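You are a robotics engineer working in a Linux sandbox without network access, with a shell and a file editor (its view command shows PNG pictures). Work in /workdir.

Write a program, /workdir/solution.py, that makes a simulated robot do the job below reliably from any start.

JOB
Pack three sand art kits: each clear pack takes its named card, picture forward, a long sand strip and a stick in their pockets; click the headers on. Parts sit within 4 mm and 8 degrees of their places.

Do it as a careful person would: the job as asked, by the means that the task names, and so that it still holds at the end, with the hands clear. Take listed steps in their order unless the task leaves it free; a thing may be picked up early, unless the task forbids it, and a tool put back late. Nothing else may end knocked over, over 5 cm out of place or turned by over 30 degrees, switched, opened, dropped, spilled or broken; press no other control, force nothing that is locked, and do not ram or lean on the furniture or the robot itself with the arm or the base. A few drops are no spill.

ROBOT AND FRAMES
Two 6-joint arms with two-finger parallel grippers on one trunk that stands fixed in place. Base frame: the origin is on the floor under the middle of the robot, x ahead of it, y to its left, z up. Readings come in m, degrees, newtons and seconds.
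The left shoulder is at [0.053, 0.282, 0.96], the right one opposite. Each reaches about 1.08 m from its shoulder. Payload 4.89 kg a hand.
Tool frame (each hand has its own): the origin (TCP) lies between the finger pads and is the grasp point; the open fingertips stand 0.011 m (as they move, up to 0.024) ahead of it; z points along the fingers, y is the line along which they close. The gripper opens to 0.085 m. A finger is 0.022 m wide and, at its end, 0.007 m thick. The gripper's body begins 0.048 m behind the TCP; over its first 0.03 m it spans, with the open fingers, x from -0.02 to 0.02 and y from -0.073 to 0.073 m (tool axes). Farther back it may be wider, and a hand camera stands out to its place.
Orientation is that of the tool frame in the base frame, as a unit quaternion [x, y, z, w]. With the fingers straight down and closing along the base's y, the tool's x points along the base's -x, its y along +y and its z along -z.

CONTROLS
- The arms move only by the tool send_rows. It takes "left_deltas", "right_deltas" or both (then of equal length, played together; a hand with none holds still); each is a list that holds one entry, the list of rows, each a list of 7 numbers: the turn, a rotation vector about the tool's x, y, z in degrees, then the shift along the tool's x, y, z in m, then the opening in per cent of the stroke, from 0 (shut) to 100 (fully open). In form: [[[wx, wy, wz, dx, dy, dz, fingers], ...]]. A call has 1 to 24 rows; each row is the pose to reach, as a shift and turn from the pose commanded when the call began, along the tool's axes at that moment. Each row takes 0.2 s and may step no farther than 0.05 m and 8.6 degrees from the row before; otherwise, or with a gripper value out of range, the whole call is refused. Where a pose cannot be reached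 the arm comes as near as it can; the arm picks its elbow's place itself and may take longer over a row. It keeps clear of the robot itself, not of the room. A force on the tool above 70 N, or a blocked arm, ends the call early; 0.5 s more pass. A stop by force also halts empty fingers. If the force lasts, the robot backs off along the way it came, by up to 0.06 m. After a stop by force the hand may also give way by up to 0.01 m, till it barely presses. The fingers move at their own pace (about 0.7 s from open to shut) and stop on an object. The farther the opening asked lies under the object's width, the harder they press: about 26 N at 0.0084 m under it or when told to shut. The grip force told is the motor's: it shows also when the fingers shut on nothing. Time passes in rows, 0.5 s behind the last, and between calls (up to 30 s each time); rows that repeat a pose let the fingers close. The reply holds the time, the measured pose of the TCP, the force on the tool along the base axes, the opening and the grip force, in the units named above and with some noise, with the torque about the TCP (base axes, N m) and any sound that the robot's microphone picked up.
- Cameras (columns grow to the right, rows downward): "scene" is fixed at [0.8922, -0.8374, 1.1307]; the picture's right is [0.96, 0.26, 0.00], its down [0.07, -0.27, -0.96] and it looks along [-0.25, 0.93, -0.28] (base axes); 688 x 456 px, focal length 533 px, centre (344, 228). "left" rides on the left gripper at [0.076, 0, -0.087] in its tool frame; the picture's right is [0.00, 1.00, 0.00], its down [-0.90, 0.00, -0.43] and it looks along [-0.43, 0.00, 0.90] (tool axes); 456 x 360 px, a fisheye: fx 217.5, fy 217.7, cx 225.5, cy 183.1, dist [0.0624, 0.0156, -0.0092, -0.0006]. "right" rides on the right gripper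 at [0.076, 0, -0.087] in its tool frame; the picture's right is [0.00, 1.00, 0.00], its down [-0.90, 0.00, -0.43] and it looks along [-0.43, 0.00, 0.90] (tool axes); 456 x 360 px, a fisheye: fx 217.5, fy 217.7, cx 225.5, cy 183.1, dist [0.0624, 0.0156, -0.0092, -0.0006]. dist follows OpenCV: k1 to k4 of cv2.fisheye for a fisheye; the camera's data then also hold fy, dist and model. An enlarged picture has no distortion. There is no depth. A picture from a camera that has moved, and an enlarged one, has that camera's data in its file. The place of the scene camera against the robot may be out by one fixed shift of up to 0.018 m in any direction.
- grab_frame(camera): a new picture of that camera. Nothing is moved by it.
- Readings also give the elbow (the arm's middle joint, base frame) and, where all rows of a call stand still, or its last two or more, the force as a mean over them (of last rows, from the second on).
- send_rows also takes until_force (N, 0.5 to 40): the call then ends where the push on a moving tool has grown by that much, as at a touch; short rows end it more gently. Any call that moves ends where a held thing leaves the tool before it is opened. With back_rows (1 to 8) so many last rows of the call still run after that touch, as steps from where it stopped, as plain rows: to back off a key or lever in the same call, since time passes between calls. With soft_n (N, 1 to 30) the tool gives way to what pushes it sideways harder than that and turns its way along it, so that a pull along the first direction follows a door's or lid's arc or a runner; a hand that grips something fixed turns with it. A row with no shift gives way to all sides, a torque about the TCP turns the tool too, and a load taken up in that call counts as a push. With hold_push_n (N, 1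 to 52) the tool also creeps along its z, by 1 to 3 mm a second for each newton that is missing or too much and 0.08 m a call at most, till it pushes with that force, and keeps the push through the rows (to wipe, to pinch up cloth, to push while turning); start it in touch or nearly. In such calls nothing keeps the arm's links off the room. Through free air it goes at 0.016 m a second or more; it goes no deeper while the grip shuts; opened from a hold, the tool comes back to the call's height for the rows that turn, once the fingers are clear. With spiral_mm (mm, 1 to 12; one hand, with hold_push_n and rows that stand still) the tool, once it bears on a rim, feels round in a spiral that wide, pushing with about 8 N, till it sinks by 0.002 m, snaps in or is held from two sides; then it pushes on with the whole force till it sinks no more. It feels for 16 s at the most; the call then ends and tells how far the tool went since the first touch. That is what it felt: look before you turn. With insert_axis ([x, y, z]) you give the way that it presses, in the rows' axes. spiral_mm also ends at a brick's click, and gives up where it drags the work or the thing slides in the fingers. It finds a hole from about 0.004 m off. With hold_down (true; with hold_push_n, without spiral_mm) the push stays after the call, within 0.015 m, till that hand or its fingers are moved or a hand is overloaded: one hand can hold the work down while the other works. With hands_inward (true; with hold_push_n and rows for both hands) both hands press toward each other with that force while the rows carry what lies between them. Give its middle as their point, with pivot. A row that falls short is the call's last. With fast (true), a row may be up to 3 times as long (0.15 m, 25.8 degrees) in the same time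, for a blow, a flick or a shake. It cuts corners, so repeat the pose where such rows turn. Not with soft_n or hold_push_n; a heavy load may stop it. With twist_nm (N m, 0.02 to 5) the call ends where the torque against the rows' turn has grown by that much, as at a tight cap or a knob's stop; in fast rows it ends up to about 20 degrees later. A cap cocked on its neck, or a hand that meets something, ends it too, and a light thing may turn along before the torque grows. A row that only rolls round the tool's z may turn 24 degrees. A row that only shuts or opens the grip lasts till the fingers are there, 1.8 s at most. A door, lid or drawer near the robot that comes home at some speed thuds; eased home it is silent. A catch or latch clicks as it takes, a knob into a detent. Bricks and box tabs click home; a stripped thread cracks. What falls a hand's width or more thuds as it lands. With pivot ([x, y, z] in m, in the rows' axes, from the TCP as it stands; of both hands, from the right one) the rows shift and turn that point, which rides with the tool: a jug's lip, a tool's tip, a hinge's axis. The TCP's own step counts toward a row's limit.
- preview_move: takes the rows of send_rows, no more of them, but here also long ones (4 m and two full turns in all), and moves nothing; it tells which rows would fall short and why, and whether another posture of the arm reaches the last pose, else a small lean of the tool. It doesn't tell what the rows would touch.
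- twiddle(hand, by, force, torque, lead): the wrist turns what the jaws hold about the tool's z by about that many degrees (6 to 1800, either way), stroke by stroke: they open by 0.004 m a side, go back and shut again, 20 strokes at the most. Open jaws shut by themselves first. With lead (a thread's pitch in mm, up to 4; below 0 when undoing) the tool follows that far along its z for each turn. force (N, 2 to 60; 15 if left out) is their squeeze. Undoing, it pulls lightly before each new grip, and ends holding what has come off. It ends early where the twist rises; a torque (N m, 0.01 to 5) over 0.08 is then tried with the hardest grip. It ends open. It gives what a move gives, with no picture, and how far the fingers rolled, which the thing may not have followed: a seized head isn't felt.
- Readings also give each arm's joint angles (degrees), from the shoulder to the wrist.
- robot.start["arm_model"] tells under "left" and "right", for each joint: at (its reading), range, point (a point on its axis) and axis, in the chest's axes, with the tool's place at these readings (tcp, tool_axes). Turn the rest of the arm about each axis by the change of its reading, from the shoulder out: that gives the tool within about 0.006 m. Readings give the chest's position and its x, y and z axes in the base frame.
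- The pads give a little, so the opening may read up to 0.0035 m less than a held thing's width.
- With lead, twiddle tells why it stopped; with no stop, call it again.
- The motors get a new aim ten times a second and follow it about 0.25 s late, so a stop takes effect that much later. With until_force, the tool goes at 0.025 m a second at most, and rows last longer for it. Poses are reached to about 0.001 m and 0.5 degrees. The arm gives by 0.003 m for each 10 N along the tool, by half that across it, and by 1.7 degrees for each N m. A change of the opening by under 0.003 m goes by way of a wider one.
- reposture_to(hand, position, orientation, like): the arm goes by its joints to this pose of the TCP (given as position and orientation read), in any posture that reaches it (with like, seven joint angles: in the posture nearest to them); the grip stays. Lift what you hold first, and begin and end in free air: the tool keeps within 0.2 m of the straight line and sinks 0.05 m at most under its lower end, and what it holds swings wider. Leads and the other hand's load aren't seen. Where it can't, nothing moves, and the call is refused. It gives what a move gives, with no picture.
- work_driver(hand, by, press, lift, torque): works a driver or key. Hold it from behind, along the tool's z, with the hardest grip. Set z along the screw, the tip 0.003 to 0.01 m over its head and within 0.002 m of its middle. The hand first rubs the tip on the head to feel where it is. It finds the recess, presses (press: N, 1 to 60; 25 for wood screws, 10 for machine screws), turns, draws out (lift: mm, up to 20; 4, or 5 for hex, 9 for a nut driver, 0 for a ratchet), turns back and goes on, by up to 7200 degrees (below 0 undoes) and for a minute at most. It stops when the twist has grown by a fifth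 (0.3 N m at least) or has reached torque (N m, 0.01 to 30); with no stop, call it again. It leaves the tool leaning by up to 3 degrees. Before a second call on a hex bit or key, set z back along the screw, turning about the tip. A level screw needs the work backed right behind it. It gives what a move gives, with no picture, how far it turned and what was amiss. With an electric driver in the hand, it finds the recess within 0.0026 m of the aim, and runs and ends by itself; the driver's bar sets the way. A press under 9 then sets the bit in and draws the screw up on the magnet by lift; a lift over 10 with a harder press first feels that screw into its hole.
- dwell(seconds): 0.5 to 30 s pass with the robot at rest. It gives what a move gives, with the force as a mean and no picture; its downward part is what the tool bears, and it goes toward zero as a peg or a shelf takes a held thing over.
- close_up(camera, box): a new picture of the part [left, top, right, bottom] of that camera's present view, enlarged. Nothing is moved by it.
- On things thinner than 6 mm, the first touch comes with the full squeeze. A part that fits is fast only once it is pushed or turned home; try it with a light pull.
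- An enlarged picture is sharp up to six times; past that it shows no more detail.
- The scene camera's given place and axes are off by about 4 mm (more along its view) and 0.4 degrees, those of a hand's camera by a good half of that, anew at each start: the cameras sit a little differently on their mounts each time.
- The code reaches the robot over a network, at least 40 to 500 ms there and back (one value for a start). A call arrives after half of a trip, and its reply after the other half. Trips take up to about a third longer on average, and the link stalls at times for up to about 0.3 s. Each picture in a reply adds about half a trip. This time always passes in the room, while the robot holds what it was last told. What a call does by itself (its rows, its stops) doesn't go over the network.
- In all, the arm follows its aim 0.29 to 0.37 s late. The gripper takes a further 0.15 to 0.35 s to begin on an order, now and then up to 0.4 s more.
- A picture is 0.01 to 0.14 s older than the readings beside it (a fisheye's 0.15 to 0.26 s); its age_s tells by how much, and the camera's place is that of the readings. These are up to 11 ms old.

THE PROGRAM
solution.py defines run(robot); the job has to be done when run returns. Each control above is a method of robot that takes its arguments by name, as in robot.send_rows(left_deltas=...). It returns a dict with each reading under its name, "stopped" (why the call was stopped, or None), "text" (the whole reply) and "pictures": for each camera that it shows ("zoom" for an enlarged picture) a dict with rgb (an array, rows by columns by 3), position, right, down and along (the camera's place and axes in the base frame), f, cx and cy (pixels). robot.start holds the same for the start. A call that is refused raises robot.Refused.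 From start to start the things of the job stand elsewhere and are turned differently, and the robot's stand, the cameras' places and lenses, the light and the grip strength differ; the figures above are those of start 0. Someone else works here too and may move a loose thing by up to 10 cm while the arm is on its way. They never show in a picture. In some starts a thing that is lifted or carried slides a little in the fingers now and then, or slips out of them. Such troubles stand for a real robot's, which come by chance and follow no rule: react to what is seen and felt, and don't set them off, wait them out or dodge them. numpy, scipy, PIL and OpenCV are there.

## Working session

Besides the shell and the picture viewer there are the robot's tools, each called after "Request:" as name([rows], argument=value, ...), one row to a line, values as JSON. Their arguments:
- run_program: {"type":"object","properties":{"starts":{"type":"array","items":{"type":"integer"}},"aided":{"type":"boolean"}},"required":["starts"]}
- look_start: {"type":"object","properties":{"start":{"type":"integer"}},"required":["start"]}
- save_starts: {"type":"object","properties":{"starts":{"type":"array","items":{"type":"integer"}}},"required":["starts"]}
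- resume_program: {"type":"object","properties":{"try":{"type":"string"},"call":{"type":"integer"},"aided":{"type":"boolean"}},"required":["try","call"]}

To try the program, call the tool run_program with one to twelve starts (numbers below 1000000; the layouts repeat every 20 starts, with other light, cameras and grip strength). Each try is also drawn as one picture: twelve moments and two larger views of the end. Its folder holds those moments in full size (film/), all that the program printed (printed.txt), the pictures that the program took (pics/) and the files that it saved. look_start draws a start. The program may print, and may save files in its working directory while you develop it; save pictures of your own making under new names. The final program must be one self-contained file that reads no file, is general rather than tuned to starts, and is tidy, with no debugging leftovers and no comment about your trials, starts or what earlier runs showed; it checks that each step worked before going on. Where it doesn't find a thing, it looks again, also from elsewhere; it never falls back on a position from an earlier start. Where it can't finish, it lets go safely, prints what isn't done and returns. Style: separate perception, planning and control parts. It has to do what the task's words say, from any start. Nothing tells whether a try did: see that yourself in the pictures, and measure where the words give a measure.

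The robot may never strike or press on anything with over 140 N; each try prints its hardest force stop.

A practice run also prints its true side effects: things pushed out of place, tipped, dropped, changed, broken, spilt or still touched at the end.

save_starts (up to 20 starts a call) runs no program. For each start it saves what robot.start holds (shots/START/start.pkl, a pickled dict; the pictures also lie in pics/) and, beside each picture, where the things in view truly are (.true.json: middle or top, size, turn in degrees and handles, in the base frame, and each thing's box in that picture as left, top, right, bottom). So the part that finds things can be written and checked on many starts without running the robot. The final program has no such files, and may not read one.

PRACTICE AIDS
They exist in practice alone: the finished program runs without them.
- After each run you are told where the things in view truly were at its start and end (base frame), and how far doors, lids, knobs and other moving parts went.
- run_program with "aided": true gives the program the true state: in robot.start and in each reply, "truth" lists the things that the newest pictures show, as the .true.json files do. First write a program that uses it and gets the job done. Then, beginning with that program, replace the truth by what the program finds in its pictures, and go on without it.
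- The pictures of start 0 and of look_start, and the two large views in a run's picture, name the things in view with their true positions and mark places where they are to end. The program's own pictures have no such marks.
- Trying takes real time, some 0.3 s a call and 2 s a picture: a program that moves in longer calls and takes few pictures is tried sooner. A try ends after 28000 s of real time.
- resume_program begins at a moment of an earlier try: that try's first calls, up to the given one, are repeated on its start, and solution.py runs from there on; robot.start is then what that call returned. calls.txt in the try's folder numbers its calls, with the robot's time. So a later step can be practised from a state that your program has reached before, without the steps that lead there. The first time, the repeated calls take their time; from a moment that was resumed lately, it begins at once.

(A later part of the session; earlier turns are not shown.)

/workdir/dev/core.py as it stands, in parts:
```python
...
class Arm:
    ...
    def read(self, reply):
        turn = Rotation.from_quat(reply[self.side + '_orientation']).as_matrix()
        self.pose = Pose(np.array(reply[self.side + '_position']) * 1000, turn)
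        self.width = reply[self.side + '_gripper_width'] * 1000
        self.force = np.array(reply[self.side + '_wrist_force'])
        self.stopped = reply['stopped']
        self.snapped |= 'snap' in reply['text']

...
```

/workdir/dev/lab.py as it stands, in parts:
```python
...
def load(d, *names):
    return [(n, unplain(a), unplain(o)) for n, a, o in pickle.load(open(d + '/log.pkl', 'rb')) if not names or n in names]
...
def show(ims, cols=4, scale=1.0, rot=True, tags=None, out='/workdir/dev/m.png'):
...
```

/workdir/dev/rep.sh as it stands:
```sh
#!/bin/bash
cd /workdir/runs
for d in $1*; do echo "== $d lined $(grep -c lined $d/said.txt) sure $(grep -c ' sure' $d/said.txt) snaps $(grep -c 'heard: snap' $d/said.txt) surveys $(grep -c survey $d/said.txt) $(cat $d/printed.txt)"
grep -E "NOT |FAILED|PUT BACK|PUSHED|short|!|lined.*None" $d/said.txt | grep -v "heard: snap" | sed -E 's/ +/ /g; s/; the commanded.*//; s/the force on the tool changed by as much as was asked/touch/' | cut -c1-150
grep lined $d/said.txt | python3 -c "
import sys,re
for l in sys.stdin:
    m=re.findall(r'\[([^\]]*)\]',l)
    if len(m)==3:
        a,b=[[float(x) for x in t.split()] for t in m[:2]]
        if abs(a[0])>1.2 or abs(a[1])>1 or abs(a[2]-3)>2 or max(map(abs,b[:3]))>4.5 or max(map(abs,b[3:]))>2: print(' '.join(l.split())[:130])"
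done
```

Request:
run_program(starts=[46,47,48,49,50,51,52,53,54,55,56,57])

```text
start 46: the program ran to its end; ended at 2633 s after 987 calls; force stops 0; side effects: usb lead c was pushed out of place; picture: runs/029_start46/film.png
truly, at the start (base frame, m): fish card middle [0.709, 0.42, 0.824], turned -90.0 degrees; car card middle [0.765, 0.342, 0.824], turned -90.0 degrees; deer card middle [0.653, 0.498, 0.824], turned -90.0 degrees; long sand strip middle [0.652, -0.095, 0.798], turned -90.0 degrees; long bamboo stick middle [0.654, -0.139, 0.809], turned -90.0 degrees; long sand strip middle [0.712, -0.095, 0.798], turned -90.0 degrees; long bamboo stick middle [0.714, -0.139, 0.809], turned -90.0 degrees; long sand strip middle [0.772, -0.095, 0.798], turned -90.0 degrees; long bamboo stick middle [0.774, -0.139, 0.809], turned -90.0 degrees; red header middle [0.642, -0.257, 0.781], turned 102.0 degrees; red header middle [0.734, -0.213, 0.781], turned 17.0 degrees; red header middle [0.841, -0.259, 0.781], turned -88.0 degrees; clear triple pack middle [0.706, 0.115, 0.829], turned -90.0 degrees; large usb plug middle [0.905, 0.304, 0.763], turned -90.0 degrees
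truly, at the end (base frame, m): fish card middle [0.71, 0.213, 0.83], turned -90.0 degrees; car card middle [0.71, 0.116, 0.83], turned -90.0 degrees; deer card middle [0.709, 0.019, 0.83], turned -90.0 degrees; long sand strip middle [0.7, 0.231, 0.855], turned -89.0 degrees; long bamboo stick middle [0.702, 0.186, 0.844], turned -90.0 degrees; long sand strip middle [0.7, 0.135, 0.855], turned -91.0 degrees; long bamboo stick middle [0.701, 0.088, 0.844], turned -90.0 degrees; long sand strip middle [0.7, 0.038, 0.855], turned 91.0 degrees; long bamboo stick middle [0.701, -0.008, 0.844], turned -89.0 degrees; red header middle [0.702, 0.212, 0.905], turned 90.0 degrees; red header middle [0.702, 0.115, 0.905], turned 90.0 degrees; red header middle [0.702, 0.018, 0.905], turned -90.0 degrees; clear triple pack middle [0.705, 0.115, 0.829], turned -90.0 degrees

start 47: the program ran to its end; ended at 645 s after 320 calls; force stops 0; side effects: none; picture: runs/029_start47/film.png
truly, at the start (base frame, m): fish card middle [0.809, 0.37, 0.824], turned -90.0 degrees; car card middle [0.865, 0.292, 0.824], turned -90.0 degrees; deer card middle [0.753, 0.448, 0.824], turned -90.0 degrees; long sand strip middle [0.752, -0.145, 0.798], turned -90.0 degrees; long bamboo stick middle [0.754, -0.189, 0.809], turned -90.0 degrees; long sand strip middle [0.812, -0.145, 0.798], turned -90.0 degrees; long bamboo stick middle [0.814, -0.189, 0.809], turned -90.0 degrees; long sand strip middle [0.872, -0.145, 0.798], turned -90.0 degrees; long bamboo stick middle [0.874, -0.189, 0.809], turned -90.0 degrees; red header middle [0.727, -0.031, 0.781], turned 120.0 degrees; red header middle [0.803, -0.428, 0.781], turned -66.0 degrees; red header middle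 [0.909, -0.305, 0.781], turned 120.0 degrees; clear triple pack middle [0.806, 0.065, 0.829], turned -90.0 degrees
truly, at the end (base frame, m): fish card middle [0.81, 0.162, 0.83], turned -90.0 degrees; car card middle [0.81, 0.064, 0.83], turned -90.0 degrees; deer card middle [0.81, -0.032, 0.83], turned -90.0 degrees; long sand strip middle [0.801, 0.18, 0.855], turned -90.0 degrees; long bamboo stick middle [0.803, 0.135, 0.844], turned -90.0 degrees; long sand strip middle [0.801, 0.082, 0.855], turned -90.0 degrees; long bamboo stick middle [0.802, 0.036, 0.844], turned -90.0 degrees; long sand strip middle [0.801, -0.014, 0.855], turned -90.0 degrees; long bamboo stick middle [0.803, -0.06, 0.844], turned -90.0 degrees; red header middle [0.803, 0.161, 0.905], turned -90.0 degrees; red header middle [0.803, 0.064, 0.905], turned -90.0 degrees; red header middle [0.803, -0.033, 0.905], turned -90.0 degrees; clear triple pack middle [0.806, 0.064, 0.829], turned -90.0 degrees; small usb plug middle [0.896, 0.027, 0.763], turned -30.0 degrees

start 48: the program ran to its end; ended at 677 s after 342 calls; force stops 0; side effects: none; picture: runs/029_start48/film.png
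truly, at the start (base frame, m): fish card middle [0.759, 0.32, 0.824], turned -90.0 degrees; car card middle [0.815, 0.242, 0.824], turned -90.0 degrees; deer card middle [0.703, 0.398, 0.824], turned -90.0 degrees; long sand strip middle [0.702, -0.195, 0.798], turned -90.0 degrees; long bamboo stick middle [0.704, -0.239, 0.809], turned -90.0 degrees; long sand strip middle [0.762, -0.195, 0.798], turned -90.0 degrees; long bamboo stick middle [0.764, -0.239, 0.809], turned -90.0 degrees; long sand strip middle [0.822, -0.195, 0.798], turned -90.0 degrees; long bamboo stick middle [0.824, -0.239, 0.809], turned -90.0 degrees; red header middle [0.726, -0.321, 0.781], turned 11.0 degrees; red header middle [0.728, -0.449, 0.781], turned 137.0 degrees; red header middle [0.883, -0.391, 0.781], turned -119.0 degrees; clear triple pack middle [0.756, 0.015, 0.829], turned -90.0 degrees; small usb plug middle [0.846, -0.023, 0.763], turned -30.0 degrees
truly, at the end (base frame, m): fish card middle [0.76, 0.111, 0.83], turned -90.0 degrees; car card middle [0.76, 0.014, 0.83], turned -90.0 degrees; deer card middle [0.76, -0.082, 0.83], turned -90.0 degrees; long sand strip middle [0.751, 0.13, 0.855], turned -90.0 degrees; long bamboo stick middle [0.752, 0.084, 0.844], turned -90.0 degrees; long sand strip middle [0.751, 0.032, 0.855], turned -92.0 degrees; long bamboo stick middle [0.752, -0.012, 0.844], turned -90.0 degrees; long sand strip middle [0.75, -0.065, 0.855], turned -90.0 degrees; long bamboo stick middle [0.752, -0.11, 0.844], turned -90.0 degrees; red header middle [0.752, 0.111, 0.905], turned 90.0 degrees; red header middle [0.752, 0.014, 0.905], turned 90.0 degrees; red header middle [0.752, -0.083, 0.905], turned -90.0 degrees; clear triple pack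 middle [0.755, 0.014, 0.829], turned -90.0 degrees; small usb plug middle [0.846, -0.023, 0.763], turned -30.0 degrees

start 49: the program ran to its end; ended at 575 s after 311 calls; force stops 0; side effects: none; picture: runs/029_start49/film.png
truly, at the start (base frame, m): fish card middle [0.659, 0.27, 0.824], turned -90.0 degrees; car card middle [0.715, 0.192, 0.824], turned -90.0 degrees; deer card middle [0.603, 0.348, 0.824], turned -90.0 degrees; long sand strip middle [0.602, -0.245, 0.798], turned -90.0 degrees; long bamboo stick middle [0.604, -0.289, 0.809], turned -90.0 degrees; long sand strip middle [0.662, -0.245, 0.798], turned -90.0 degrees; long bamboo stick middle [0.664, -0.289, 0.809], turned -90.0 degrees; long sand strip middle [0.722, -0.245, 0.798], turned -90.0 degrees; long bamboo stick middle [0.724, -0.289, 0.809], turned -90.0 degrees; red header middle [0.778, -0.204, 0.781], turned 122.0 degrees; red header middle [0.649, -0.437, 0.781], turned -53.0 degrees; red header middle [0.785, -0.453, 0.781], turned 88.0 degrees; clear triple pack middle [0.656, -0.035, 0.829], turned -90.0 degrees
truly, at the end (base frame, m): fish card middle [0.66, 0.062, 0.83], turned -90.0 degrees; car card middle [0.66, -0.035, 0.83], turned -91.0 degrees; deer card middle [0.66, -0.132, 0.83], turned -90.0 degrees; long sand strip middle [0.65, 0.08, 0.855], turned -90.0 degrees; long bamboo stick middle [0.651, 0.035, 0.844], turned -90.0 degrees; long sand strip middle [0.65, -0.017, 0.855], turned -91.0 degrees; long bamboo stick middle [0.652, -0.064, 0.844], turned -91.0 degrees; long sand strip middle [0.65, -0.114, 0.855], turned -90.0 degrees; long bamboo stick middle [0.652, -0.159, 0.844], turned -89.0 degrees; red header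 middle [0.652, -0.036, 0.905], turned 90.0 degrees; red header middle [0.652, 0.061, 0.905], turned -90.0 degrees; red header middle [0.652, -0.133, 0.905], turned 90.0 degrees; clear triple pack middle [0.655, -0.036, 0.829], turned -90.0 degrees; small usb plug middle [0.746, -0.073, 0.763], turned -30.0 degrees

start 50: the program ran to its end; ended at 733 s after 334 calls; force stops 0; side effects: none; picture: runs/029_start50/film.png
truly, at the start (base frame, m): fish card middle [0.709, 0.37, 0.824], turned -90.0 degrees; car card middle [0.765, 0.292, 0.824], turned -90.0 degrees; deer card middle [0.653, 0.448, 0.824], turned -90.0 degrees; long sand strip middle [0.652, -0.145, 0.798], turned -90.0 degrees; long bamboo stick middle [0.654, -0.189, 0.809], turned -90.0 degrees; long sand strip middle [0.712, -0.145, 0.798], turned -90.0 degrees; long bamboo stick middle [0.714, -0.189, 0.809], turned -90.0 degrees; long sand strip middle [0.772, -0.145, 0.798], turned -90.0 degrees; long bamboo stick middle [0.774, -0.189, 0.809], turned -90.0 degrees; red header middle [0.725, -0.325, 0.781], turned 55.0 degrees; red header middle [0.828, -0.218, 0.781], turned 76.0 degrees; red header middle [0.825, -0.06, 0.781], turned -4.0 degrees; clear triple pack middle [0.706, 0.065, 0.829], turned -90.0 degrees
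truly, at the end (base frame, m): fish card middle [0.71, 0.163, 0.83], turned -91.0 degrees; car card middle [0.71, 0.066, 0.83], turned -90.0 degrees; deer card middle [0.71, -0.033, 0.83], turned -91.0 degrees; long sand strip middle [0.7, 0.182, 0.855], turned -88.0 degrees; long bamboo stick middle [0.701, 0.135, 0.844], turned -89.0 degrees; long sand strip middle [0.7, 0.084, 0.855], turned -92.0 degrees; long bamboo stick middle [0.701, 0.039, 0.844], turned -90.0 degrees; long sand strip middle [0.7, -0.014, 0.855], turned -90.0 degrees; long bamboo stick middle [0.701, -0.06, 0.844], turned -90.0 degrees; red header middle [0.702, 0.162, 0.905], turned 90.0 degrees; red header middle [0.702, 0.065, 0.905], turned 90.0 degrees; red header middle [0.702, -0.032, 0.905], turned -90.0 degrees; clear triple pack middle [0.705, 0.065, 0.829], turned -90.0 degrees; small usb plug middle [0.796, 0.027, 0.763], turned -30.0 degrees

start 51: the program ran to its end; ended at 716 s after 386 calls; force stops 0; side effects: none; picture: runs/029_start51/film.png
truly, at the start (base frame, m): fish card middle [0.709, 0.32, 0.824], turned -90.0 degrees; car card middle [0.765, 0.242, 0.824], turned -90.0 degrees; deer card middle [0.653, 0.398, 0.824], turned -90.0 degrees; long sand strip middle [0.652, -0.195, 0.798], turned -90.0 degrees; long bamboo stick middle [0.654, -0.239, 0.809], turned -90.0 degrees; long sand strip middle [0.712, -0.195, 0.798], turned -90.0 degrees; long bamboo stick middle [0.714, -0.239, 0.809], turned -90.0 degrees; long sand strip middle [0.772, -0.195, 0.798], turned -90.0 degrees; long bamboo stick middle [0.774, -0.239, 0.809], turned -90.0 degrees; red header middle [0.682, -0.311, 0.781], turned -154.0 degrees; red header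 middle [0.645, -0.104, 0.781], turned -88.0 degrees; red header middle [0.846, -0.12, 0.781], turned -80.0 degrees; clear triple pack middle [0.706, 0.015, 0.829], turned -90.0 degrees
truly, at the end (base frame, m): fish card middle [0.709, 0.112, 0.83], turned -90.0 degrees; car card middle [0.71, 0.014, 0.83], turned -90.0 degrees; deer card middle [0.71, -0.082, 0.83], turned -90.0 degrees; long sand strip middle [0.7, 0.131, 0.855], turned -89.0 degrees; long bamboo stick middle [0.701, 0.085, 0.844], turned -90.0 degrees; long sand strip middle [0.7, 0.034, 0.855], turned -89.0 degrees; long bamboo stick middle [0.701, -0.012, 0.844], turned -90.0 degrees; long sand strip middle [0.7, -0.064, 0.855], turned -88.0 degrees; long bamboo stick middle [0.702, -0.109, 0.844], turned -69.0 degrees; red header middle [0.701, 0.112, 0.905], turned -90.0 degrees; red header middle [0.701, -0.082, 0.905], turned -89.0 degrees; red header middle [0.701, 0.015, 0.905], turned -90.0 degrees; clear triple pack middle [0.705, 0.015, 0.829], turned -90.0 degrees; small usb plug middle [0.796, -0.023, 0.763], turned -30.0 degrees

start 52: the program ran to its end; ended at 715 s after 327 calls; force stops 0; side effects: none; picture: runs/029_start52/film.png
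truly, at the start (base frame, m): fish card middle [0.759, 0.27, 0.824], turned -90.0 degrees; car card middle [0.815, 0.192, 0.824], turned -90.0 degrees; deer card middle [0.703, 0.348, 0.824], turned -90.0 degrees; long sand strip middle [0.702, -0.245, 0.798], turned -90.0 degrees; long bamboo stick middle [0.704, -0.289, 0.809], turned -90.0 degrees; long sand strip middle [0.762, -0.245, 0.798], turned -90.0 degrees; long bamboo stick middle [0.764, -0.289, 0.809], turned -90.0 degrees; long sand strip middle [0.822, -0.245, 0.798], turned -90.0 degrees; long bamboo stick middle [0.824, -0.289, 0.809], turned -90.0 degrees; red header middle [0.699, -0.389, 0.781], turned -88.0 degrees; red header middle [0.827, -0.37, 0.781], turned -3.0 degrees; red header middle [0.844, -0.454, 0.781], turned -115.0 degrees; clear triple pack middle [0.756, -0.035, 0.829], turned -90.0 degrees
truly, at the end (base frame, m): fish card middle [0.76, 0.061, 0.83], turned -90.0 degrees; car card middle [0.76, -0.034, 0.83], turned -90.0 degrees; deer card middle [0.76, -0.131, 0.83], turned -90.0 degrees; long sand strip middle [0.751, 0.08, 0.855], turned -90.0 degrees; long bamboo stick middle [0.753, 0.034, 0.844], turned -90.0 degrees; long sand strip middle [0.751, -0.017, 0.855], turned -91.0 degrees; long bamboo stick middle [0.752, -0.062, 0.844], turned -90.0 degrees; long sand strip middle [0.751, -0.114, 0.855], turned -88.0 degrees; long bamboo stick middle [0.753, -0.16, 0.844], turned -90.0 degrees; red header middle [0.753, 0.061, 0.905], turned -90.0 degrees; red header middle [0.753, -0.036, 0.905], turned 90.0 degrees; red header middle [0.753, -0.133, 0.905], turned -90.0 degrees; clear triple pack middle [0.756, -0.036, 0.829], turned -90.0 degrees

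start 53: the program ran to its end; ended at 600 s after 318 calls; force stops 0; side effects: none; picture: runs/029_start53/film.png
truly, at the start (base frame, m): fish card middle [0.759, 0.22, 0.824], turned -90.0 degrees; car card middle [0.815, 0.142, 0.824], turned -90.0 degrees; deer card middle [0.703, 0.298, 0.824], turned -90.0 degrees; long sand strip middle [0.702, -0.295, 0.798], turned -90.0 degrees; long bamboo stick middle [0.704, -0.339, 0.809], turned -90.0 degrees; long sand strip middle [0.762, -0.295, 0.798], turned -90.0 degrees; long bamboo stick middle [0.764, -0.339, 0.809], turned -90.0 degrees; long sand strip middle [0.822, -0.295, 0.798], turned -90.0 degrees; long bamboo stick middle [0.824, -0.339, 0.809], turned -90.0 degrees; red header middle [0.695, -0.432, 0.781], turned -89.0 degrees; red header middle [0.763, -0.432, 0.781], turned -87.0 degrees; red header middle [0.848, -0.474, 0.781], turned 66.0 degrees; clear triple pack middle [0.756, -0.085, 0.829], turned -90.0 degrees
truly, at the end (base frame, m): fish card middle [0.759, 0.011, 0.83], turned -90.0 degrees; car card middle [0.76, -0.085, 0.83], turned -90.0 degrees; deer card middle [0.76, -0.181, 0.83], turned -90.0 degrees; long sand strip middle [0.75, 0.03, 0.855], turned -90.0 degrees; long bamboo stick middle [0.753, -0.015, 0.844], turned -90.0 degrees; long sand strip middle [0.75, -0.067, 0.855], turned -90.0 degrees; long bamboo stick middle [0.751, -0.113, 0.844], turned -68.0 degrees; long sand strip middle [0.75, -0.162, 0.855], turned -89.0 degrees; long bamboo stick middle [0.752, -0.209, 0.844], turned -89.0 degrees; red header middle [0.752, 0.011, 0.905], turned -90.0 degrees; red header middle [0.752, -0.086, 0.905], turned -90.0 degrees;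 red header middle [0.751, -0.183, 0.905], turned 90.0 degrees; clear triple pack middle [0.755, -0.086, 0.829], turned -90.0 degrees; small usb plug middle [0.846, -0.123, 0.763], turned -30.0 degrees
truly, parts that move: yellow tray right inner wall turns from 90 (shut) to 0 (open) degrees: 0 at the start, 0 to 0 on the way, 0 at the end

start 54: the program ran to its end; ended at 787 s after 359 calls; force stops 0; side effects: none; picture: runs/029_start54/film.png
truly, at the start (base frame, m): fish card middle [0.759, 0.32, 0.824], turned -90.0 degrees; car card middle [0.815, 0.242, 0.824], turned -90.0 degrees; deer card middle [0.703, 0.398, 0.824], turned -90.0 degrees; long sand strip middle [0.702, -0.195, 0.798], turned -90.0 degrees; long bamboo stick middle [0.704, -0.239, 0.809], turned -90.0 degrees; long sand strip middle [0.762, -0.195, 0.798], turned -90.0 degrees; long bamboo stick middle [0.764, -0.239, 0.809], turned -90.0 degrees; long sand strip middle [0.822, -0.195, 0.798], turned -90.0 degrees; long bamboo stick middle [0.824, -0.239, 0.809], turned -90.0 degrees; red header middle [0.893, -0.246, 0.781], turned -79.0 degrees; red header middle [0.815, -0.323, 0.781], turned 97.0 degrees; red header middle [0.734, -0.397, 0.781], turned 33.0 degrees; clear triple pack middle [0.756, 0.015, 0.829], turned -90.0 degrees
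truly, at the end (base frame, m): fish card middle [0.759, 0.112, 0.83], turned -90.0 degrees; car card middle [0.76, 0.014, 0.83], turned -91.0 degrees; deer card middle [0.76, -0.082, 0.83], turned -90.0 degrees; long sand strip middle [0.751, 0.13, 0.855], turned -92.0 degrees; long bamboo stick middle [0.751, 0.087, 0.844], turned -91.0 degrees; long sand strip middle [0.75, 0.033, 0.855], turned -91.0 degrees; long bamboo stick middle [0.751, -0.013, 0.844], turned -90.0 degrees; long sand strip middle [0.75, -0.063, 0.855], turned -90.0 degrees; long bamboo stick middle [0.751, -0.108, 0.844], turned -91.0 degrees; red header middle [0.752, -0.082, 0.905], turned -90.0 degrees; red header middle [0.752, 0.015, 0.905], turned 90.0 degrees; red header middle [0.752, 0.112, 0.905], turned 90.0 degrees; clear triple pack middle [0.755, 0.015, 0.829], turned -90.0 degrees; small usb plug middle [0.846, -0.023, 0.763], turned -30.0 degrees

start 55: the program ran to its end; ended at 842 s after 431 calls; force stops 1, the hardest at 70 N; side effects: none; picture: runs/029_start55/film.png
truly, at the start (base frame, m): fish card middle [0.809, 0.27, 0.824], turned -90.0 degrees; car card middle [0.865, 0.192, 0.824], turned -90.0 degrees; deer card middle [0.753, 0.348, 0.824], turned -90.0 degrees; long sand strip middle [0.752, -0.245, 0.798], turned -90.0 degrees; long bamboo stick middle [0.754, -0.289, 0.809], turned -90.0 degrees; long sand strip middle [0.812, -0.245, 0.798], turned -90.0 degrees; long bamboo stick middle [0.814, -0.289, 0.809], turned -90.0 degrees; long sand strip middle [0.872, -0.245, 0.798], turned -90.0 degrees; long bamboo stick middle [0.874, -0.289, 0.809], turned -90.0 degrees; red header middle [0.849, -0.466, 0.781], turned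 71.0 degrees; red header middle [0.929, -0.165, 0.781], turned 19.0 degrees; red header middle [0.756, -0.132, 0.781], turned -98.0 degrees
truly, at the end (base frame, m): fish card middle [0.809, 0.062, 0.83], turned -90.0 degrees; car card middle [0.81, -0.036, 0.83], turned -89.0 degrees; deer card middle [0.81, -0.132, 0.83], turned -90.0 degrees; long sand strip middle [0.8, 0.08, 0.855], turned -90.0 degrees; long bamboo stick middle [0.802, 0.036, 0.844], turned -89.0 degrees; long sand strip middle [0.8, -0.016, 0.855], turned -90.0 degrees; long bamboo stick middle [0.801, -0.16, 0.844], turned 158.0 degrees; long sand strip middle [0.8, -0.114, 0.855], turned -88.0 degrees; long bamboo stick middle [0.802, -0.062, 0.844], turned -68.0 degrees; red header middle [0.802, 0.062, 0.905], turned 90.0 degrees; red header middle [0.802, -0.035, 0.905], turned 90.0 degrees; red header middle [0.802, -0.132, 0.905], turned -91.0 degrees; clear triple pack middle [0.805, -0.035, 0.829], turned -90.0 degrees; small usb plug middle [0.896, -0.073, 0.763], turned -30.0 degrees
truly, parts that move: yellow tray right inner wall turns from 90 (shut) to 0 (open) degrees: 0 at the start, 0 to 0 on the way, 0 at the end

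start 56: the program ran to its end; ended at 684 s after 373 calls; force stops 0; side effects: none; picture: runs/029_start56/film.png
truly, at the start (base frame, m): fish card middle [0.859, 0.32, 0.824], turned -90.0 degrees; car card middle [0.915, 0.242, 0.824], turned -90.0 degrees; deer card middle [0.803, 0.398, 0.824], turned -90.0 degrees; long sand strip middle [0.802, -0.195, 0.798], turned -90.0 degrees; long bamboo stick middle [0.804, -0.239, 0.809], turned -90.0 degrees; long sand strip middle [0.862, -0.195, 0.798], turned -90.0 degrees; long bamboo stick middle [0.864, -0.239, 0.809], turned -90.0 degrees; long sand strip middle [0.922, -0.195, 0.798], turned -90.0 degrees; long bamboo stick middle [0.924, -0.239, 0.809], turned -90.0 degrees; red header middle [0.922, -0.412, 0.781], turned 95.0 degrees; red header middle [0.849, -0.407, 0.781], turned -87.0 degrees; red header middle [0.791, -0.369, 0.781], turned -108.0 degrees; clear triple pack middle [0.856, 0.015, 0.829], turned -90.0 degrees
truly, at the end (base frame, m): fish card middle [0.86, 0.112, 0.83], turned -90.0 degrees; car card middle [0.86, 0.016, 0.83], turned -90.0 degrees; deer card middle [0.86, -0.081, 0.83], turned -89.0 degrees; long sand strip middle [0.85, 0.132, 0.855], turned -90.0 degrees; long bamboo stick middle [0.852, 0.087, 0.844], turned -96.0 degrees; long sand strip middle [0.85, 0.034, 0.855], turned -90.0 degrees; long bamboo stick middle [0.851, -0.012, 0.844], turned -90.0 degrees; long sand strip middle [0.85, -0.062, 0.855], turned -88.0 degrees; long bamboo stick middle [0.851, -0.109, 0.844], turned -91.0 degrees; red header middle [0.852, -0.081, 0.905], turned 90.0 degrees; red header middle [0.852, 0.016, 0.905], turned -90.0 degrees; red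 header middle [0.852, 0.113, 0.905], turned -90.0 degrees; clear triple pack middle [0.855, 0.016, 0.829], turned -90.0 degrees; small usb plug middle [0.946, -0.023, 0.763], turned -30.0 degrees
truly, parts that move: yellow tray right inner wall turns from 90 (shut) to 0 (open) degrees: 0 at the start, 0 to 0 on the way, 0 at the end

start 57: the program ran to its end; ended at 594 s after 325 calls; force stops 0; side effects: none; picture: runs/029_start57/film.png
truly, at the start (base frame, m): fish card middle [0.709, 0.42, 0.824], turned -90.0 degrees; car card middle [0.765, 0.342, 0.824], turned -90.0 degrees; deer card middle [0.653, 0.498, 0.824], turned -90.0 degrees; long sand strip middle [0.652, -0.095, 0.798], turned -90.0 degrees; long bamboo stick middle [0.654, -0.139, 0.809], turned -90.0 degrees; long sand strip middle [0.712, -0.095, 0.798], turned -90.0 degrees; long bamboo stick middle [0.714, -0.139, 0.809], turned -90.0 degrees; long sand strip middle [0.772, -0.095, 0.798], turned -90.0 degrees; long bamboo stick middle [0.774, -0.139, 0.809], turned -90.0 degrees; red header middle [0.819, -0.229, 0.781], turned 58.0 degrees; red header middle [0.803, 0.001, 0.781], turned 123.0 degrees; red header middle [0.696, -0.342, 0.781], turned -33.0 degrees; clear triple pack middle [0.706, 0.115, 0.829], turned -90.0 degrees
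truly, at the end (base frame, m): fish card middle [0.709, 0.212, 0.83], turned -90.0 degrees; car card middle [0.709, 0.114, 0.83], turned -90.0 degrees; deer card middle [0.71, 0.018, 0.83], turned -90.0 degrees; long sand strip middle [0.7, 0.23, 0.855], turned -89.0 degrees; long bamboo stick middle [0.702, 0.185, 0.844], turned -79.0 degrees; long sand strip middle [0.7, 0.134, 0.855], turned -90.0 degrees; long bamboo stick middle [0.702, 0.088, 0.844], turned -90.0 degrees; long sand strip middle [0.7, 0.036, 0.855], turned -93.0 degrees; long bamboo stick middle [0.702, -0.009, 0.844], turned -89.0 degrees; red header middle [0.701, 0.017, 0.905], turned 90.0 degrees; red header middle [0.701, 0.114, 0.905], turned 90.0 degrees; red header middle [0.701, 0.211, 0.905], turned -90.0 degrees; clear triple pack middle [0.705, 0.114, 0.829], turned -90.0 degrees; small usb plug middle [0.796, 0.077, 0.763], turned -30.0 degrees
```

```bash
cd /workdir; dev/rep.sh 029 2>/dev/null | grep -v "stops so far: 1, the hardest at 70 N$" | cut -c1-140 | awk '/^==/{n=0} {n++; if(n<14) print}' | head -90
```

```text
== 029_start46 lined 12 sure 12 snaps 3 surveys 33 
300 ! right [793.7 35.6 993.4] 0.1 heard: thud
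303 NOT HELD right 6 [793.7 35.6 993.4] 0.1
379 ! left [794.3 44.7 788.8] 35.6 stopped in row 20 (left hand): touch
386 NOT HELD left 23 [794.4 43.9 789.7] 0.0
475 ! left [804.7 46.1 788.7] 35.8 stopped in row 20 (left hand): touch
482 NOT HELD left 23 [804.5 45.7 789.7] 0.0
584 ! left [769.5 20.9 784.8] 0.1 stopped in row 18 (left hand): touch
663 ! left [838.5 148.8 788.8] 35.4 stopped in row 20 (left hand): touch
669 NOT HELD left 23 [838.1 148.6 789.7] 0.0
742 ! left [849.3 145.7 788.9] 35.4 stopped in row 20 (left hand): touch
748 NOT HELD left 23 [849.8 145.9 789.6] 0.0
857 ! left [805.6 140.2 783.9] 0.1 stopped in row 18 (left hand): touch
== 029_start47 lined 12 sure 12 snaps 3 surveys 4 
== 029_start48 lined 12 sure 12 snaps 3 surveys 4 
== 029_start49 lined 12 sure 12 snaps 3 surveys 4 
== 029_start50 lined 12 sure 12 snaps 3 surveys 4 
== 029_start51 lined 13 sure 12 snaps 3 surveys 6 
464 ! right [ 772.9 -243.7 907.4] 0.0 stopped in row 7 (right hand): the held thing left the tool
464 short right [ 772.9 -243.7 907.4 -179.9 7.1 -90. ] [ 772.5 -243.2 907.5 180. 7.1 -90.1]
467 NOT HELD right 3 [ 772.9 -243.7 907.3] 0.0
637 ! right [ 644.2 -117.8 979.6] 0.1 heard: thud | stopped in row 6 (right hand): the held thing left the tool
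637 short right [ 644.2 -117.8 979.6 -179.8 40.2 -88. ] [ 645. -118.5 979.7 180. 40. -88.1]
641 NOT HELD right 3 [ 644.3 -117.8 979.5] 0.1
649 NOT SURE header 2
695 ! right [704. -94.8 931.5] 3.6 stopped in row 7 (right hand): touch
71 lined (0, 0) [ 0.6 -0.2 2.5 0.2 -0.2 0.1] slid [ 0. -1.4 -5.9 -0.4 -0.1 0. ] pack [-2. 0.2]
== 029_start52 lined 12 sure 12 snaps 3 surveys 4 
== 029_start53 lined 12 sure 12 snaps 3 surveys 4 
65 lined (0, 0) [-0. -0. 3.7 0.1 0.1 -0.2] slid [-0.1 -0.1 -6. -0.2 0.1 -0. ] pack [-3.2 0. ]
== 029_start54 lined 12 sure 12 snaps 3 surveys 4 
== 029_start55 lined 12 sure 12 snaps 3 surveys 8 
424 ! right [ 812.8 -293.2 906.9] 0.2 stopped in row 7 (right hand): the held thing left the tool
424 short right [ 812.8 -293.2 906.9 -179.9 7.2 -90.3] [ 812.4 -292.4 907.2 180. 7.3 -90.3]
428 NOT HELD right 3 [ 812.8 -293.2 906.9] 0.2
592 ! right [ 802.7 -336.8 786.5] 12.4 stopped in row 18 (right hand): touch
770 ! right [ 751. -162.3 848.9] 0.2 stopped in row 7 (right hand): the held thing left the tool
770 short right [ 751. -162.3 848.9 179.6 39.9 -98.6] [ 751.2 -161.1 848.2 -180. 40. -98.5]
773 NOT HELD right 3 [ 751. -162.3 848.9] 0.2
782 NOT SURE header 2
783 ! left [ 687.1 -130.6 963.3] 85.4 stops so far: 1, the hardest at 70 N | stopped in row 4 (right hand): the force on the tool passed its
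783 short left [ 687.1 -130.6 963.3 175.5 64. 174.8] [ 590.4 400. 1116.5 180. 12.5 180. ]
792 short right [ 609. -231.9 1157.3 -179.7 18.5 -179.7] [ 598.4 -230. 1142.2 180. 20.5 180. ]
== 029_start56 lined 12 sure 12 snaps 3 surveys 4 
== 029_start57 lined 12 sure 12 snaps 3 surveys 4 
```

View /workdir/runs/029_start46/film.png

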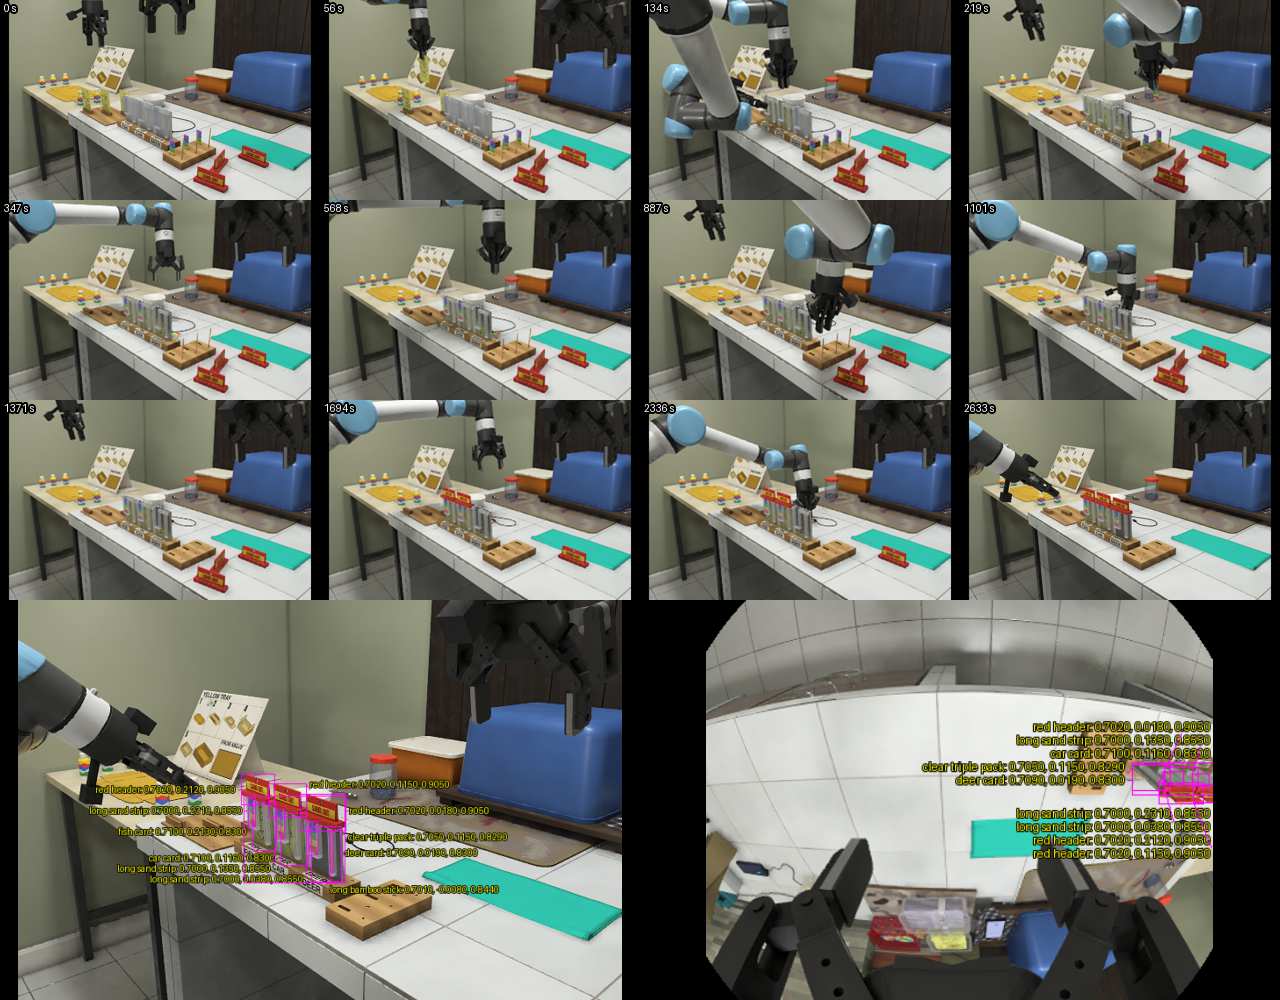

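```bash
cd /workdir; grep -E "SEARCH|PINCH|WIPE|take|NO SLIDE|AFTER|HAND" runs/029_start46/said.txt | sed -E 's/ +/ /g' | awk '$1>290' | grep -v "take right True" | cut -c1-130 | head -60; echo; awk '$1>755 && $1<800' runs/029_start55/said.txt | sed -E 's/ +/ /g' | cut -c1-200; cat dev/lab.py
```

```text
303 AFTER DROP strip 2 [88, -176, 207]
356 SEARCH strip [76, -72, -24] [-179.2 90. 0. ]
356 PINCH PLAN left 5 23 [794.6 44.3 785.7 180. 0. 0.8]
388 take left False off [-0.3 0.4 -4.1] 34.5 [ 0.1 -0.6 1. ]
446 SEARCH strip [76, -70, -24] [-178.8 90. 0. ]
446 PINCH PLAN left 9 23 [804.6 46.3 785.7 180. 0. 1.2]
484 take left False off [-0.2 0.6 -4.1] 34.8 [0. 0.6 0.4]
539 SEARCH strip [78, -68, -25] [-178.7 90. 0. ]
539 PINCH PLAN left 13 23 [787.2 48.2 785.4 180. 0. 1.3]
590 WIPE left [ 61.9 107.5 0. ] [831.2 126.8 785. ] [-1.1 -3.7 5.3] lean 7
644 SEARCH strip [121, 39, -24] [149.8 90. 0. ]
644 PINCH PLAN left 1 23 [838.4 148.6 786.2 180. -0. 149.8]
672 take left False off [ 0.3 -0.2 -3.6] 35.0 [-0.6 0.1 -0.5]
721 SEARCH strip [123, 42, -24] [147.6 90. 0. ]
721 PINCH PLAN left 5 23 [848.8 146. 785.6 180. -0. 147.6]
751 take left False off [-0.8 0.4 -4.2] 34.7 [ 0.4 0.5 -0.1]
805 SEARCH strip [124, 38, -24] [140.5 90. 0. ]
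805 PINCH PLAN left 22 23 [828.7 155.2 785.2 180. 10. 140.5]
860 WIPE left [20.8 12. 0. ] [825.5 151.2 783.9] [-2.9 -1.7 4.9] lean 0
1074 SEARCH strip [138, 51, -24] [115.3 90. 0. ]
1074 PINCH PLAN left 2 23 [849.9 156.5 785.7 180. -0. 115.3]
1107 take left False off [ 0.2 0.6 -4. ] 34.8 [ 0.8 -0.9 -0.3]
1159 SEARCH strip [138, 48, -24] [111.3 90. 0. ]
1159 PINCH PLAN left 6 23 [853.2 143.8 786.1 180. -0. 111.3]
1189 take left False off [-0.3 -0.1 -3.6] 34.6 [-1.3 0.4 0.2]
1241 SEARCH strip [138, 48, -24] [111.1 90. 0. ]
1241 PINCH PLAN left 23 23 [844. 165.7 785.4 180. 10. 111.1]
1281 WIPE left [20.8 12. 0. ] [842.9 162.1 783.8] [-2.3 -1.3 5.2] lean 0
1332 SEARCH strip [160, 57, -24] [97.2 90. -0. ]
1332 PINCH PLAN left 10 23 [867.3 171. 786. 180. -0. 97.2]
1363 take left False off [ 0.2 -0.4 -3.3] 34.8 [1.6 0.4 0.2]
1416 SEARCH strip [159, 57, -24] [92.8 90. 0. ]
1416 PINCH PLAN left 3 23 [866. 161.1 786. 180. -0. 92.8]
1446 take left False off [-0.1 0.4 -3.8] 34.6 [ 0.7 0.1 -0.6]
1500 SEARCH strip [158, 60, -24] [87.8 90. 0. ]
1500 PINCH PLAN left 7 23 [ 863.5 154.1 785.6 -180. 0. -92.2]
1536 WIPE left [19. 0. 0.] [856.5 175.9 784. ] [-2.2 -1.4 3.2] lean 0
1694 SEARCH strip [173, 56, -23] [80. 90. 0.]
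1694 PINCH PLAN left 28 23 [ 879.1 168.4 785.3 -180. -20. -100. ]
1719 take left False off [ 0.5 -0.5 -7.1] 34.6 [-0.1 0. 0.4]
1770 SEARCH strip [173, 55, -24] [71.2 90. 0. ]
1770 PINCH PLAN None None None None
1808 WIPE left [-0. 24. 0.] [906.1 191.7 786.2] [-1. -4.1 8.3] lean 22
1865 SEARCH strip [174, 59, -24] [73.3 90. 0. ]
1865 PINCH PLAN None None None None
1908 WIPE left [-0. 19. 0.] [906.4 195.4 786. ] [ 0.9 -4.6 10.7] lean 22
1965 SEARCH strip [173, 59, -24] [73.2 90. -0. ]
1965 PINCH PLAN None None None None
2002 WIPE left [-0. 19. 0.] [905.6 195.7 786. ] [-0.2 -3.7 8.9] lean 22
2060 SEARCH strip [172, 56, -24] [73.5 90. 0. ]
2060 PINCH PLAN None None None None
2104 WIPE left [-9.5 16.4 0. ] [898.7 188.1 785.8] [ 1. -2.8 6.6] lean 14
2152 SEARCH strip [168, 57, -24] [80.5 90. 0. ]
2152 PINCH PLAN left 15 23 [ 873.2 165.5 785.5 -180. -10. -99.5]
2176 take left False off [-0.3 0.3 -5.9] 35.0 [ 0.1 0.4 -0.3]
2226 SEARCH strip [175, 58, -24] [71. 90. 0.]
2226 PINCH PLAN None None None None
2264 WIPE left [-9.5 16.4 0. ] [902.7 191.1 785.8] [ 3.1 -3.2 6.8] lean 15
2316 SEARCH strip [170, 57, -24] [79.1 90. 0. ]
2316 PINCH PLAN left 28 23 [ 875.6 168.8 784.3 -180. -20. -100.9]

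756 choose header 2 56 [754, -131, 759, 0, 0, -9]
767 grip 3.8 [ 0.4 0. -0.7]
767 take right True off [ 0.6 -0.6 -0.6] 3.8 [ 0.4 0. -0.7]
770 ! right [ 751. -162.3 848.9] 0.2 stopped in row 7 (right hand): the held thing left the tool; the commanded pose is now the measured one
770 short right [ 751. -162.3 848.9 179.6 39.9 -98.6] [ 751.2 -161.1 848.2 -180. 40. -98.5]
773 NOT HELD right 3 [ 751. -162.3 848.9] 0.2
782 NOT SURE header 2
782 AFTER DROP header 2 [-54, -127, 12]
783 ! left [ 687.1 -130.6 963.3] 85.4 stops so far: 1, the hardest at 70 N | stopped in row 4 (right hand): the force on the tool passed its limit at 70 N (the readings
783 short left [ 687.1 -130.6 963.3 175.5 64. 174.8] [ 590.4 400. 1116.5 180. 12.5 180. ]
788 ! left [ 587.3 397.5 1116.1] 85.4 stops so far: 1, the hardest at 70 N
792 ! right [ 609. -231.9 1157.3] 85.1 stops so far: 1, the hardest at 70 N
792 short right [ 609. -231.9 1157.3 -179.7 18.5 -179.7] [ 598.4 -230. 1142.2 180. 20.5 180. ]
792 survey header 0 {0: [754.0, -133.0, -5.0]}
792 choose header 2 61 [754, -133, 760, 0, 0, -5]
798 ! right [ 752.4 -164.5 979.6] 13.2 stops so far: 1, the hardest at 70 N
import pickle, glob, json, sys, os
exec(''.join(open(f).read() for f in sorted(glob.glob('/workdir/dev/src/*.py'))))
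np.set_printoptions(precision=2, suppress=True, linewidth=170)
def unplain(o):
    if isinstance(o, dict) and o.get('_') == 'View':
        pic = dict(o['pic'], rgb=cv2.imdecode(np.frombuffer(o['png'], np.uint8), 1))
        tool = unplain(o['tool'])
        return View(pic, tool, tool.inv() @ unplain(o['camera']), o['balance'])
    if isinstance(o, dict) and o.get('_') == 'Pose': return Pose(o['p'], o['R'])
    if isinstance(o, dict) and o.get('_') == 'Kind': return globals()[o['name'].upper()]
    if isinstance(o, dict) and o.get('_') == 'data': return globals()[o['cls']](**unplain(o['f']))
    if isinstance(o, (list, tuple)): return type(o)(unplain(x) for x in o)
    if isinstance(o, dict): return {k: unplain(v) for k, v in o.items()}
    return o
def runs(*pats):
    out = []
    for p in pats: out += sorted(glob.glob(f'/workdir/runs/{p}*/log.pkl'))
    return [os.path.dirname(f) for f in out]
def startno(d): return int(d.split('start')[-1])
def load(d, *names):
    return [(n, unplain(a), unplain(o)) for n, a, o in pickle.load(open(d + '/log.pkl', 'rb')) if not names or n in names]
def truth(n):
    T = {}
    for c in ['scene', 'left', 'right']:
        for t in json.load(open(f'/workdir/shots/{n % 20}/pics/000_{c}.true.json'))['things']: T[(t['name'], tuple(t['centre']))] = t
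    return list(T.values())
def img(v): return np.ascontiguousarray(np.clip(v.rgb, 0, 255).astype(np.uint8)[:, :, ::-1])
def dots(im, v, P, col=(0, 0, 255), r=0):
    for q in v.project(np.atleast_2d(P)):
        if abs(q).max() < 5000: cv2.circle(im, (int(round(q[0])), int(round(q[1]))), r, col, -1)
    return im
def show(ims, cols=4, scale=1.0, rot=True, tags=None, out='/workdir/dev/m.png'):
    ims = [img(i) if isinstance(i, View) else i for i in ims]
    ims = [np.ascontiguousarray(i[::-1, ::-1]) if rot else i for i in ims]
    ims = [cv2.resize(i, None, fx=scale, fy=scale, interpolation=cv2.INTER_AREA if scale < 1 else cv2.INTER_CUBIC) for i in ims]
    ims = [cv2.cvtColor(i, cv2.COLOR_GRAY2BGR) if i.ndim == 2 else i for i in ims]
    h = max(i.shape[0] for i in ims); w = max(i.shape[1] for i in ims)
    M = np.zeros((-(-len(ims) // cols) * h, cols * w, 3), np.uint8)
    for k, im in enumerate(ims):
        if tags: cv2.putText(im, str(tags[k]), (3, 13), 0, 0.45, (255, 0, 255), 1)
        y, x = k // cols * h, k % cols * w
        M[y:y + im.shape[0], x:x + im.shape[1]] = im
    cv2.imwrite(out, M)
```

```bash
cd /workdir/dev; python3 - <<'E'
exec(open('lab.py').read())
L=load('/workdir/runs/029_start46','spot_fallen')
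print(len(L))
ims=[L[0][1][0][0],L[0][1][0][1],L[1][1][0][0],L[1][1][0][1],L[5][1][0][0],L[7][1][0][0],L[-4][1][0][0],L[-1][1][0][0]]
show(ims,4,0.7)
E
ls ../runs/029_start46/film | head -20
```

```text
44
00_0s.png
01_56s.png
02_134s.png
03_219s.png
04_347s.png
05_568s.png
06_887s.png
07_1101s.png
08_1371s.png
09_1694s.png
10_2336s.png
11_2633s.png
```

View /workdir/dev/m.png

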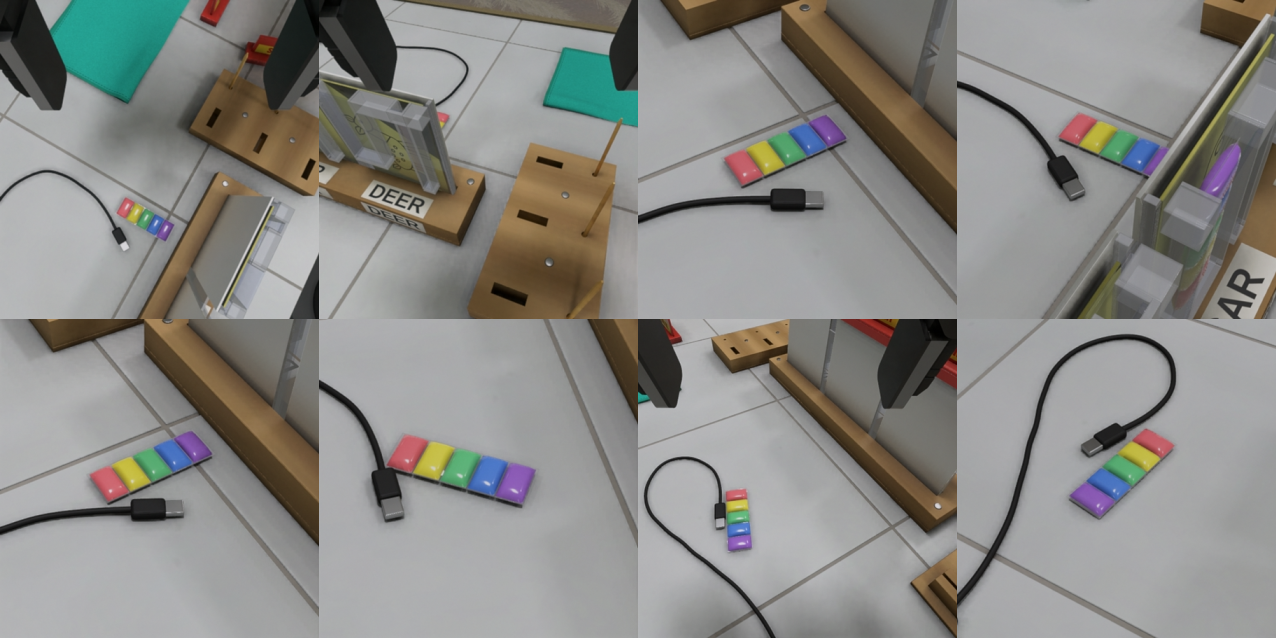

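```bash
cd /workdir; python3 - <<'E'
import glob,re
for d in sorted(glob.glob('runs/02[0-8]*/said.txt')+glob.glob('runs/01[7-9]*/said.txt')):
    L=[re.sub(' +',' ',l) for l in open(d).read().split('\n')]
    for i,l in enumerate(L):
        if 'WIPE' in l:
            b=next((x for x in L[i::-1] if 'SEARCH' in x),''); a=next((x for x in L[i:] if 'SEARCH' in x),'')
            f=lambda x:(re.findall(r'\[[^\]]*\]',x) or ['-'])[0].replace(' ','')
            print(d[5:8],d[14:17],b.split()[2],f(b),'->',f(a),'want',re.findall(r'\[[^\]]*\]',l)[0], l.split(']')[-1])
E
grep -n "def wipe" -A8 dev/src_v2/3_control.py; python3 - <<'E'
import json
for n in range(20):
    for t in json.load(open(f'/workdir/shots/{n}/pics/000_scene.true.json'))['things']+json.load(open(f'/workdir/shots/{n}/pics/000_left.true.json'))['things']:
        if t['name']=='fish card': print(n,(round(t['centre'][0]-.003,3),round(t['centre'][1]-.305,3)),end='; '); break
E
```

```text
024 241 strip [61,-136,-17] -> [82,-151,-18] want [ 95.1 -55.2 0. ]  lean 0
024 248 card [-55,179,-11] -> [-55,180,-11] want [-39.9 69.3 0. ]  lean 0
024 248 card [-55,180,-11] -> [-55,180,-11] want [-39.9 69.3 0. ]  lean 0
024 248 card [-55,180,-11] -> [-56,181,-11] want [-40. 0.1 0. ]  lean 0
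024 248 card [-56,181,-11] -> [-56,181,-11] want [-38.9 22.6 0. ]  lean 0
024 248 card [-56,181,-11] -> - want [-38.9 22.6 0. ]  lean 0
024 258 stick [-47,52,-28] -> [-56,51,-27] want [-45. 0.1 0. ]  lean 14
024 258 stick [-56,51,-27] -> [-90,50,-26] want [-38.9 22.6 0. ]  lean 15
88:    def wipe(self, shift):
89-        """Move sideways by the shift while the fingertips bear lightly on what is under them."""
90-        count = int(np.clip(np.linalg.norm(shift) / 2.5, 4, self.ROWS))
91-        self.send([Pose(self.pose.R.T @ shift * max(k, 0) / count) for k in range(-1, count + 1)], hold_push_n=4)
92-
93-    def take(self, pick, beyond=0, slack=3, pace=6):
94-        """From the hover go in as far as the grasp, or beyond it up to a touch, and grip. Tells whether the part is held."""
95-        free = self.press(pick.grasp.back(-beyond).p - self.pose.p, force=5, pace=pace)
96-        if not free and (pick.grasp.inv() @ self.pose.p)[2] < -slack:
0 (0.756, 0.115); 1 (0.706, 0.115); 2 (0.706, 0.015); 3 (0.656, -0.035); 4 (0.806, 0.015); 5 (0.806, -0.085); 6 (0.706, 0.115); 7 (0.806, 0.065); 8 (0.756, 0.015); 9 (0.656, -0.035); 10 (0.706, 0.065); 11 (0.706, 0.015); 12 (0.756, -0.035); 13 (0.756, -0.085); 14 (0.756, 0.015); 15 (0.806, -0.035); 16 (0.856, 0.015); 17 (0.706, 0.115); 18 (0.806, 0.065); 19 (0.706, 0.065); Traceback (most recent call last):
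  File "<stdin>", line 8, in <module>
IndexError: list index out of range
```

```bash
cd /workdir; python3 - <<'E'
import glob,re
P={0:(756,115),1:(706,115),3:(656,-35),4:(806,15),7:(806,65),8:(756,15),12:(756,-35),15:(806,-35)}
for d in sorted(glob.glob('runs/028*/said.txt')):
    n=int(d[14:17]); L=[re.sub(' +',' ',l) for l in open(d).read().split('\n')]
    for i,l in enumerate(L):
        if 'INJECTED' in l:
            a=next((x for x in L[i:i+25] if 'AFTER DROP' in x),'')
            if 'header' not in a: continue
            p=[float(v) for v in re.findall(r'\[([^\]]*)\]',l)[0].split()]
            t=next((x for x in L[i:] if 'TRUTH' in x),'')
            print(n,'from',[round(p[0]-P[n%20][0]),round(p[1]-P[n%20][1]),round(p[2]-760-45)],re.findall(r"(\[[-\d, ]*\]), [-\d.]+, (\d+)",t))
E
grep -h -B1 -A0 "NOT HELD" runs/01[4-6]_*/said.txt runs/029*/said.txt | grep -v "^--" | grep -v "NOT HELD" | grep -E "left the tool|thud|short" | sed -E 's/ +/ /g' | cut -c1-100 | grep -v "^[0-9]* short" | head -30
```

```text
300 from [74, -183, 155] [('[76, -95, -19]', '108')]
300 from [124, -292, 181] [('[123, -292, -6]', '0')]
300 from [84, -99, 184] [('[289, -100, -19]', '108')]
301 from [4, -360, 48] [('[3, -361, -5]', '0')]
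301 from [81, -176, 183] [('[266, -119, -18]', '108')]
301 from [127, -326, 49] [('[127, -325, -5]', '0')]
303 from [75, -211, 159] [('[89, -144, -7]', '154')]
303 from [88, -3, 184] [('[89, -4, -3]', '5')]
303 from [139, -228, 181] [('[140, -225, -6]', '0')]
304 from [74, 93, 156] [('[129, 80, -18]', '108')]
304 from [65, -315, 148] [('[69, -313, -6]', '0')]
304 from [85, -155, 182] [('[205, -235, -17]', '107')]
307 from [-83, -90, 154] [('[-77, -98, -5]', '0')]
307 from [5, -459, 180] [('[186, -392, -16]', '108')]
307 from [100, -370, 148] [('[101, -371, -5]', '0')]
308 from [-33, -336, 49] [('[-14, -378, -18]', '108')]
308 from [84, -3, 184] [('[278, 27, -17]', '108')]
308 from [87, -126, 183] [('[410, -118, -1]', '0')]
312 from [-56, -356, 156] [('[-580, -150, -745]', '98')]
312 from [80, -244, 182] [('[82, -242, 19]', '0')]
312 from [87, -421, 181] [('[-586, -157, -747]', '108'), ('[95, -420, -5]', '0')]
300 ! right [793.7 35.6 993.4] 0.1 heard: thud
```

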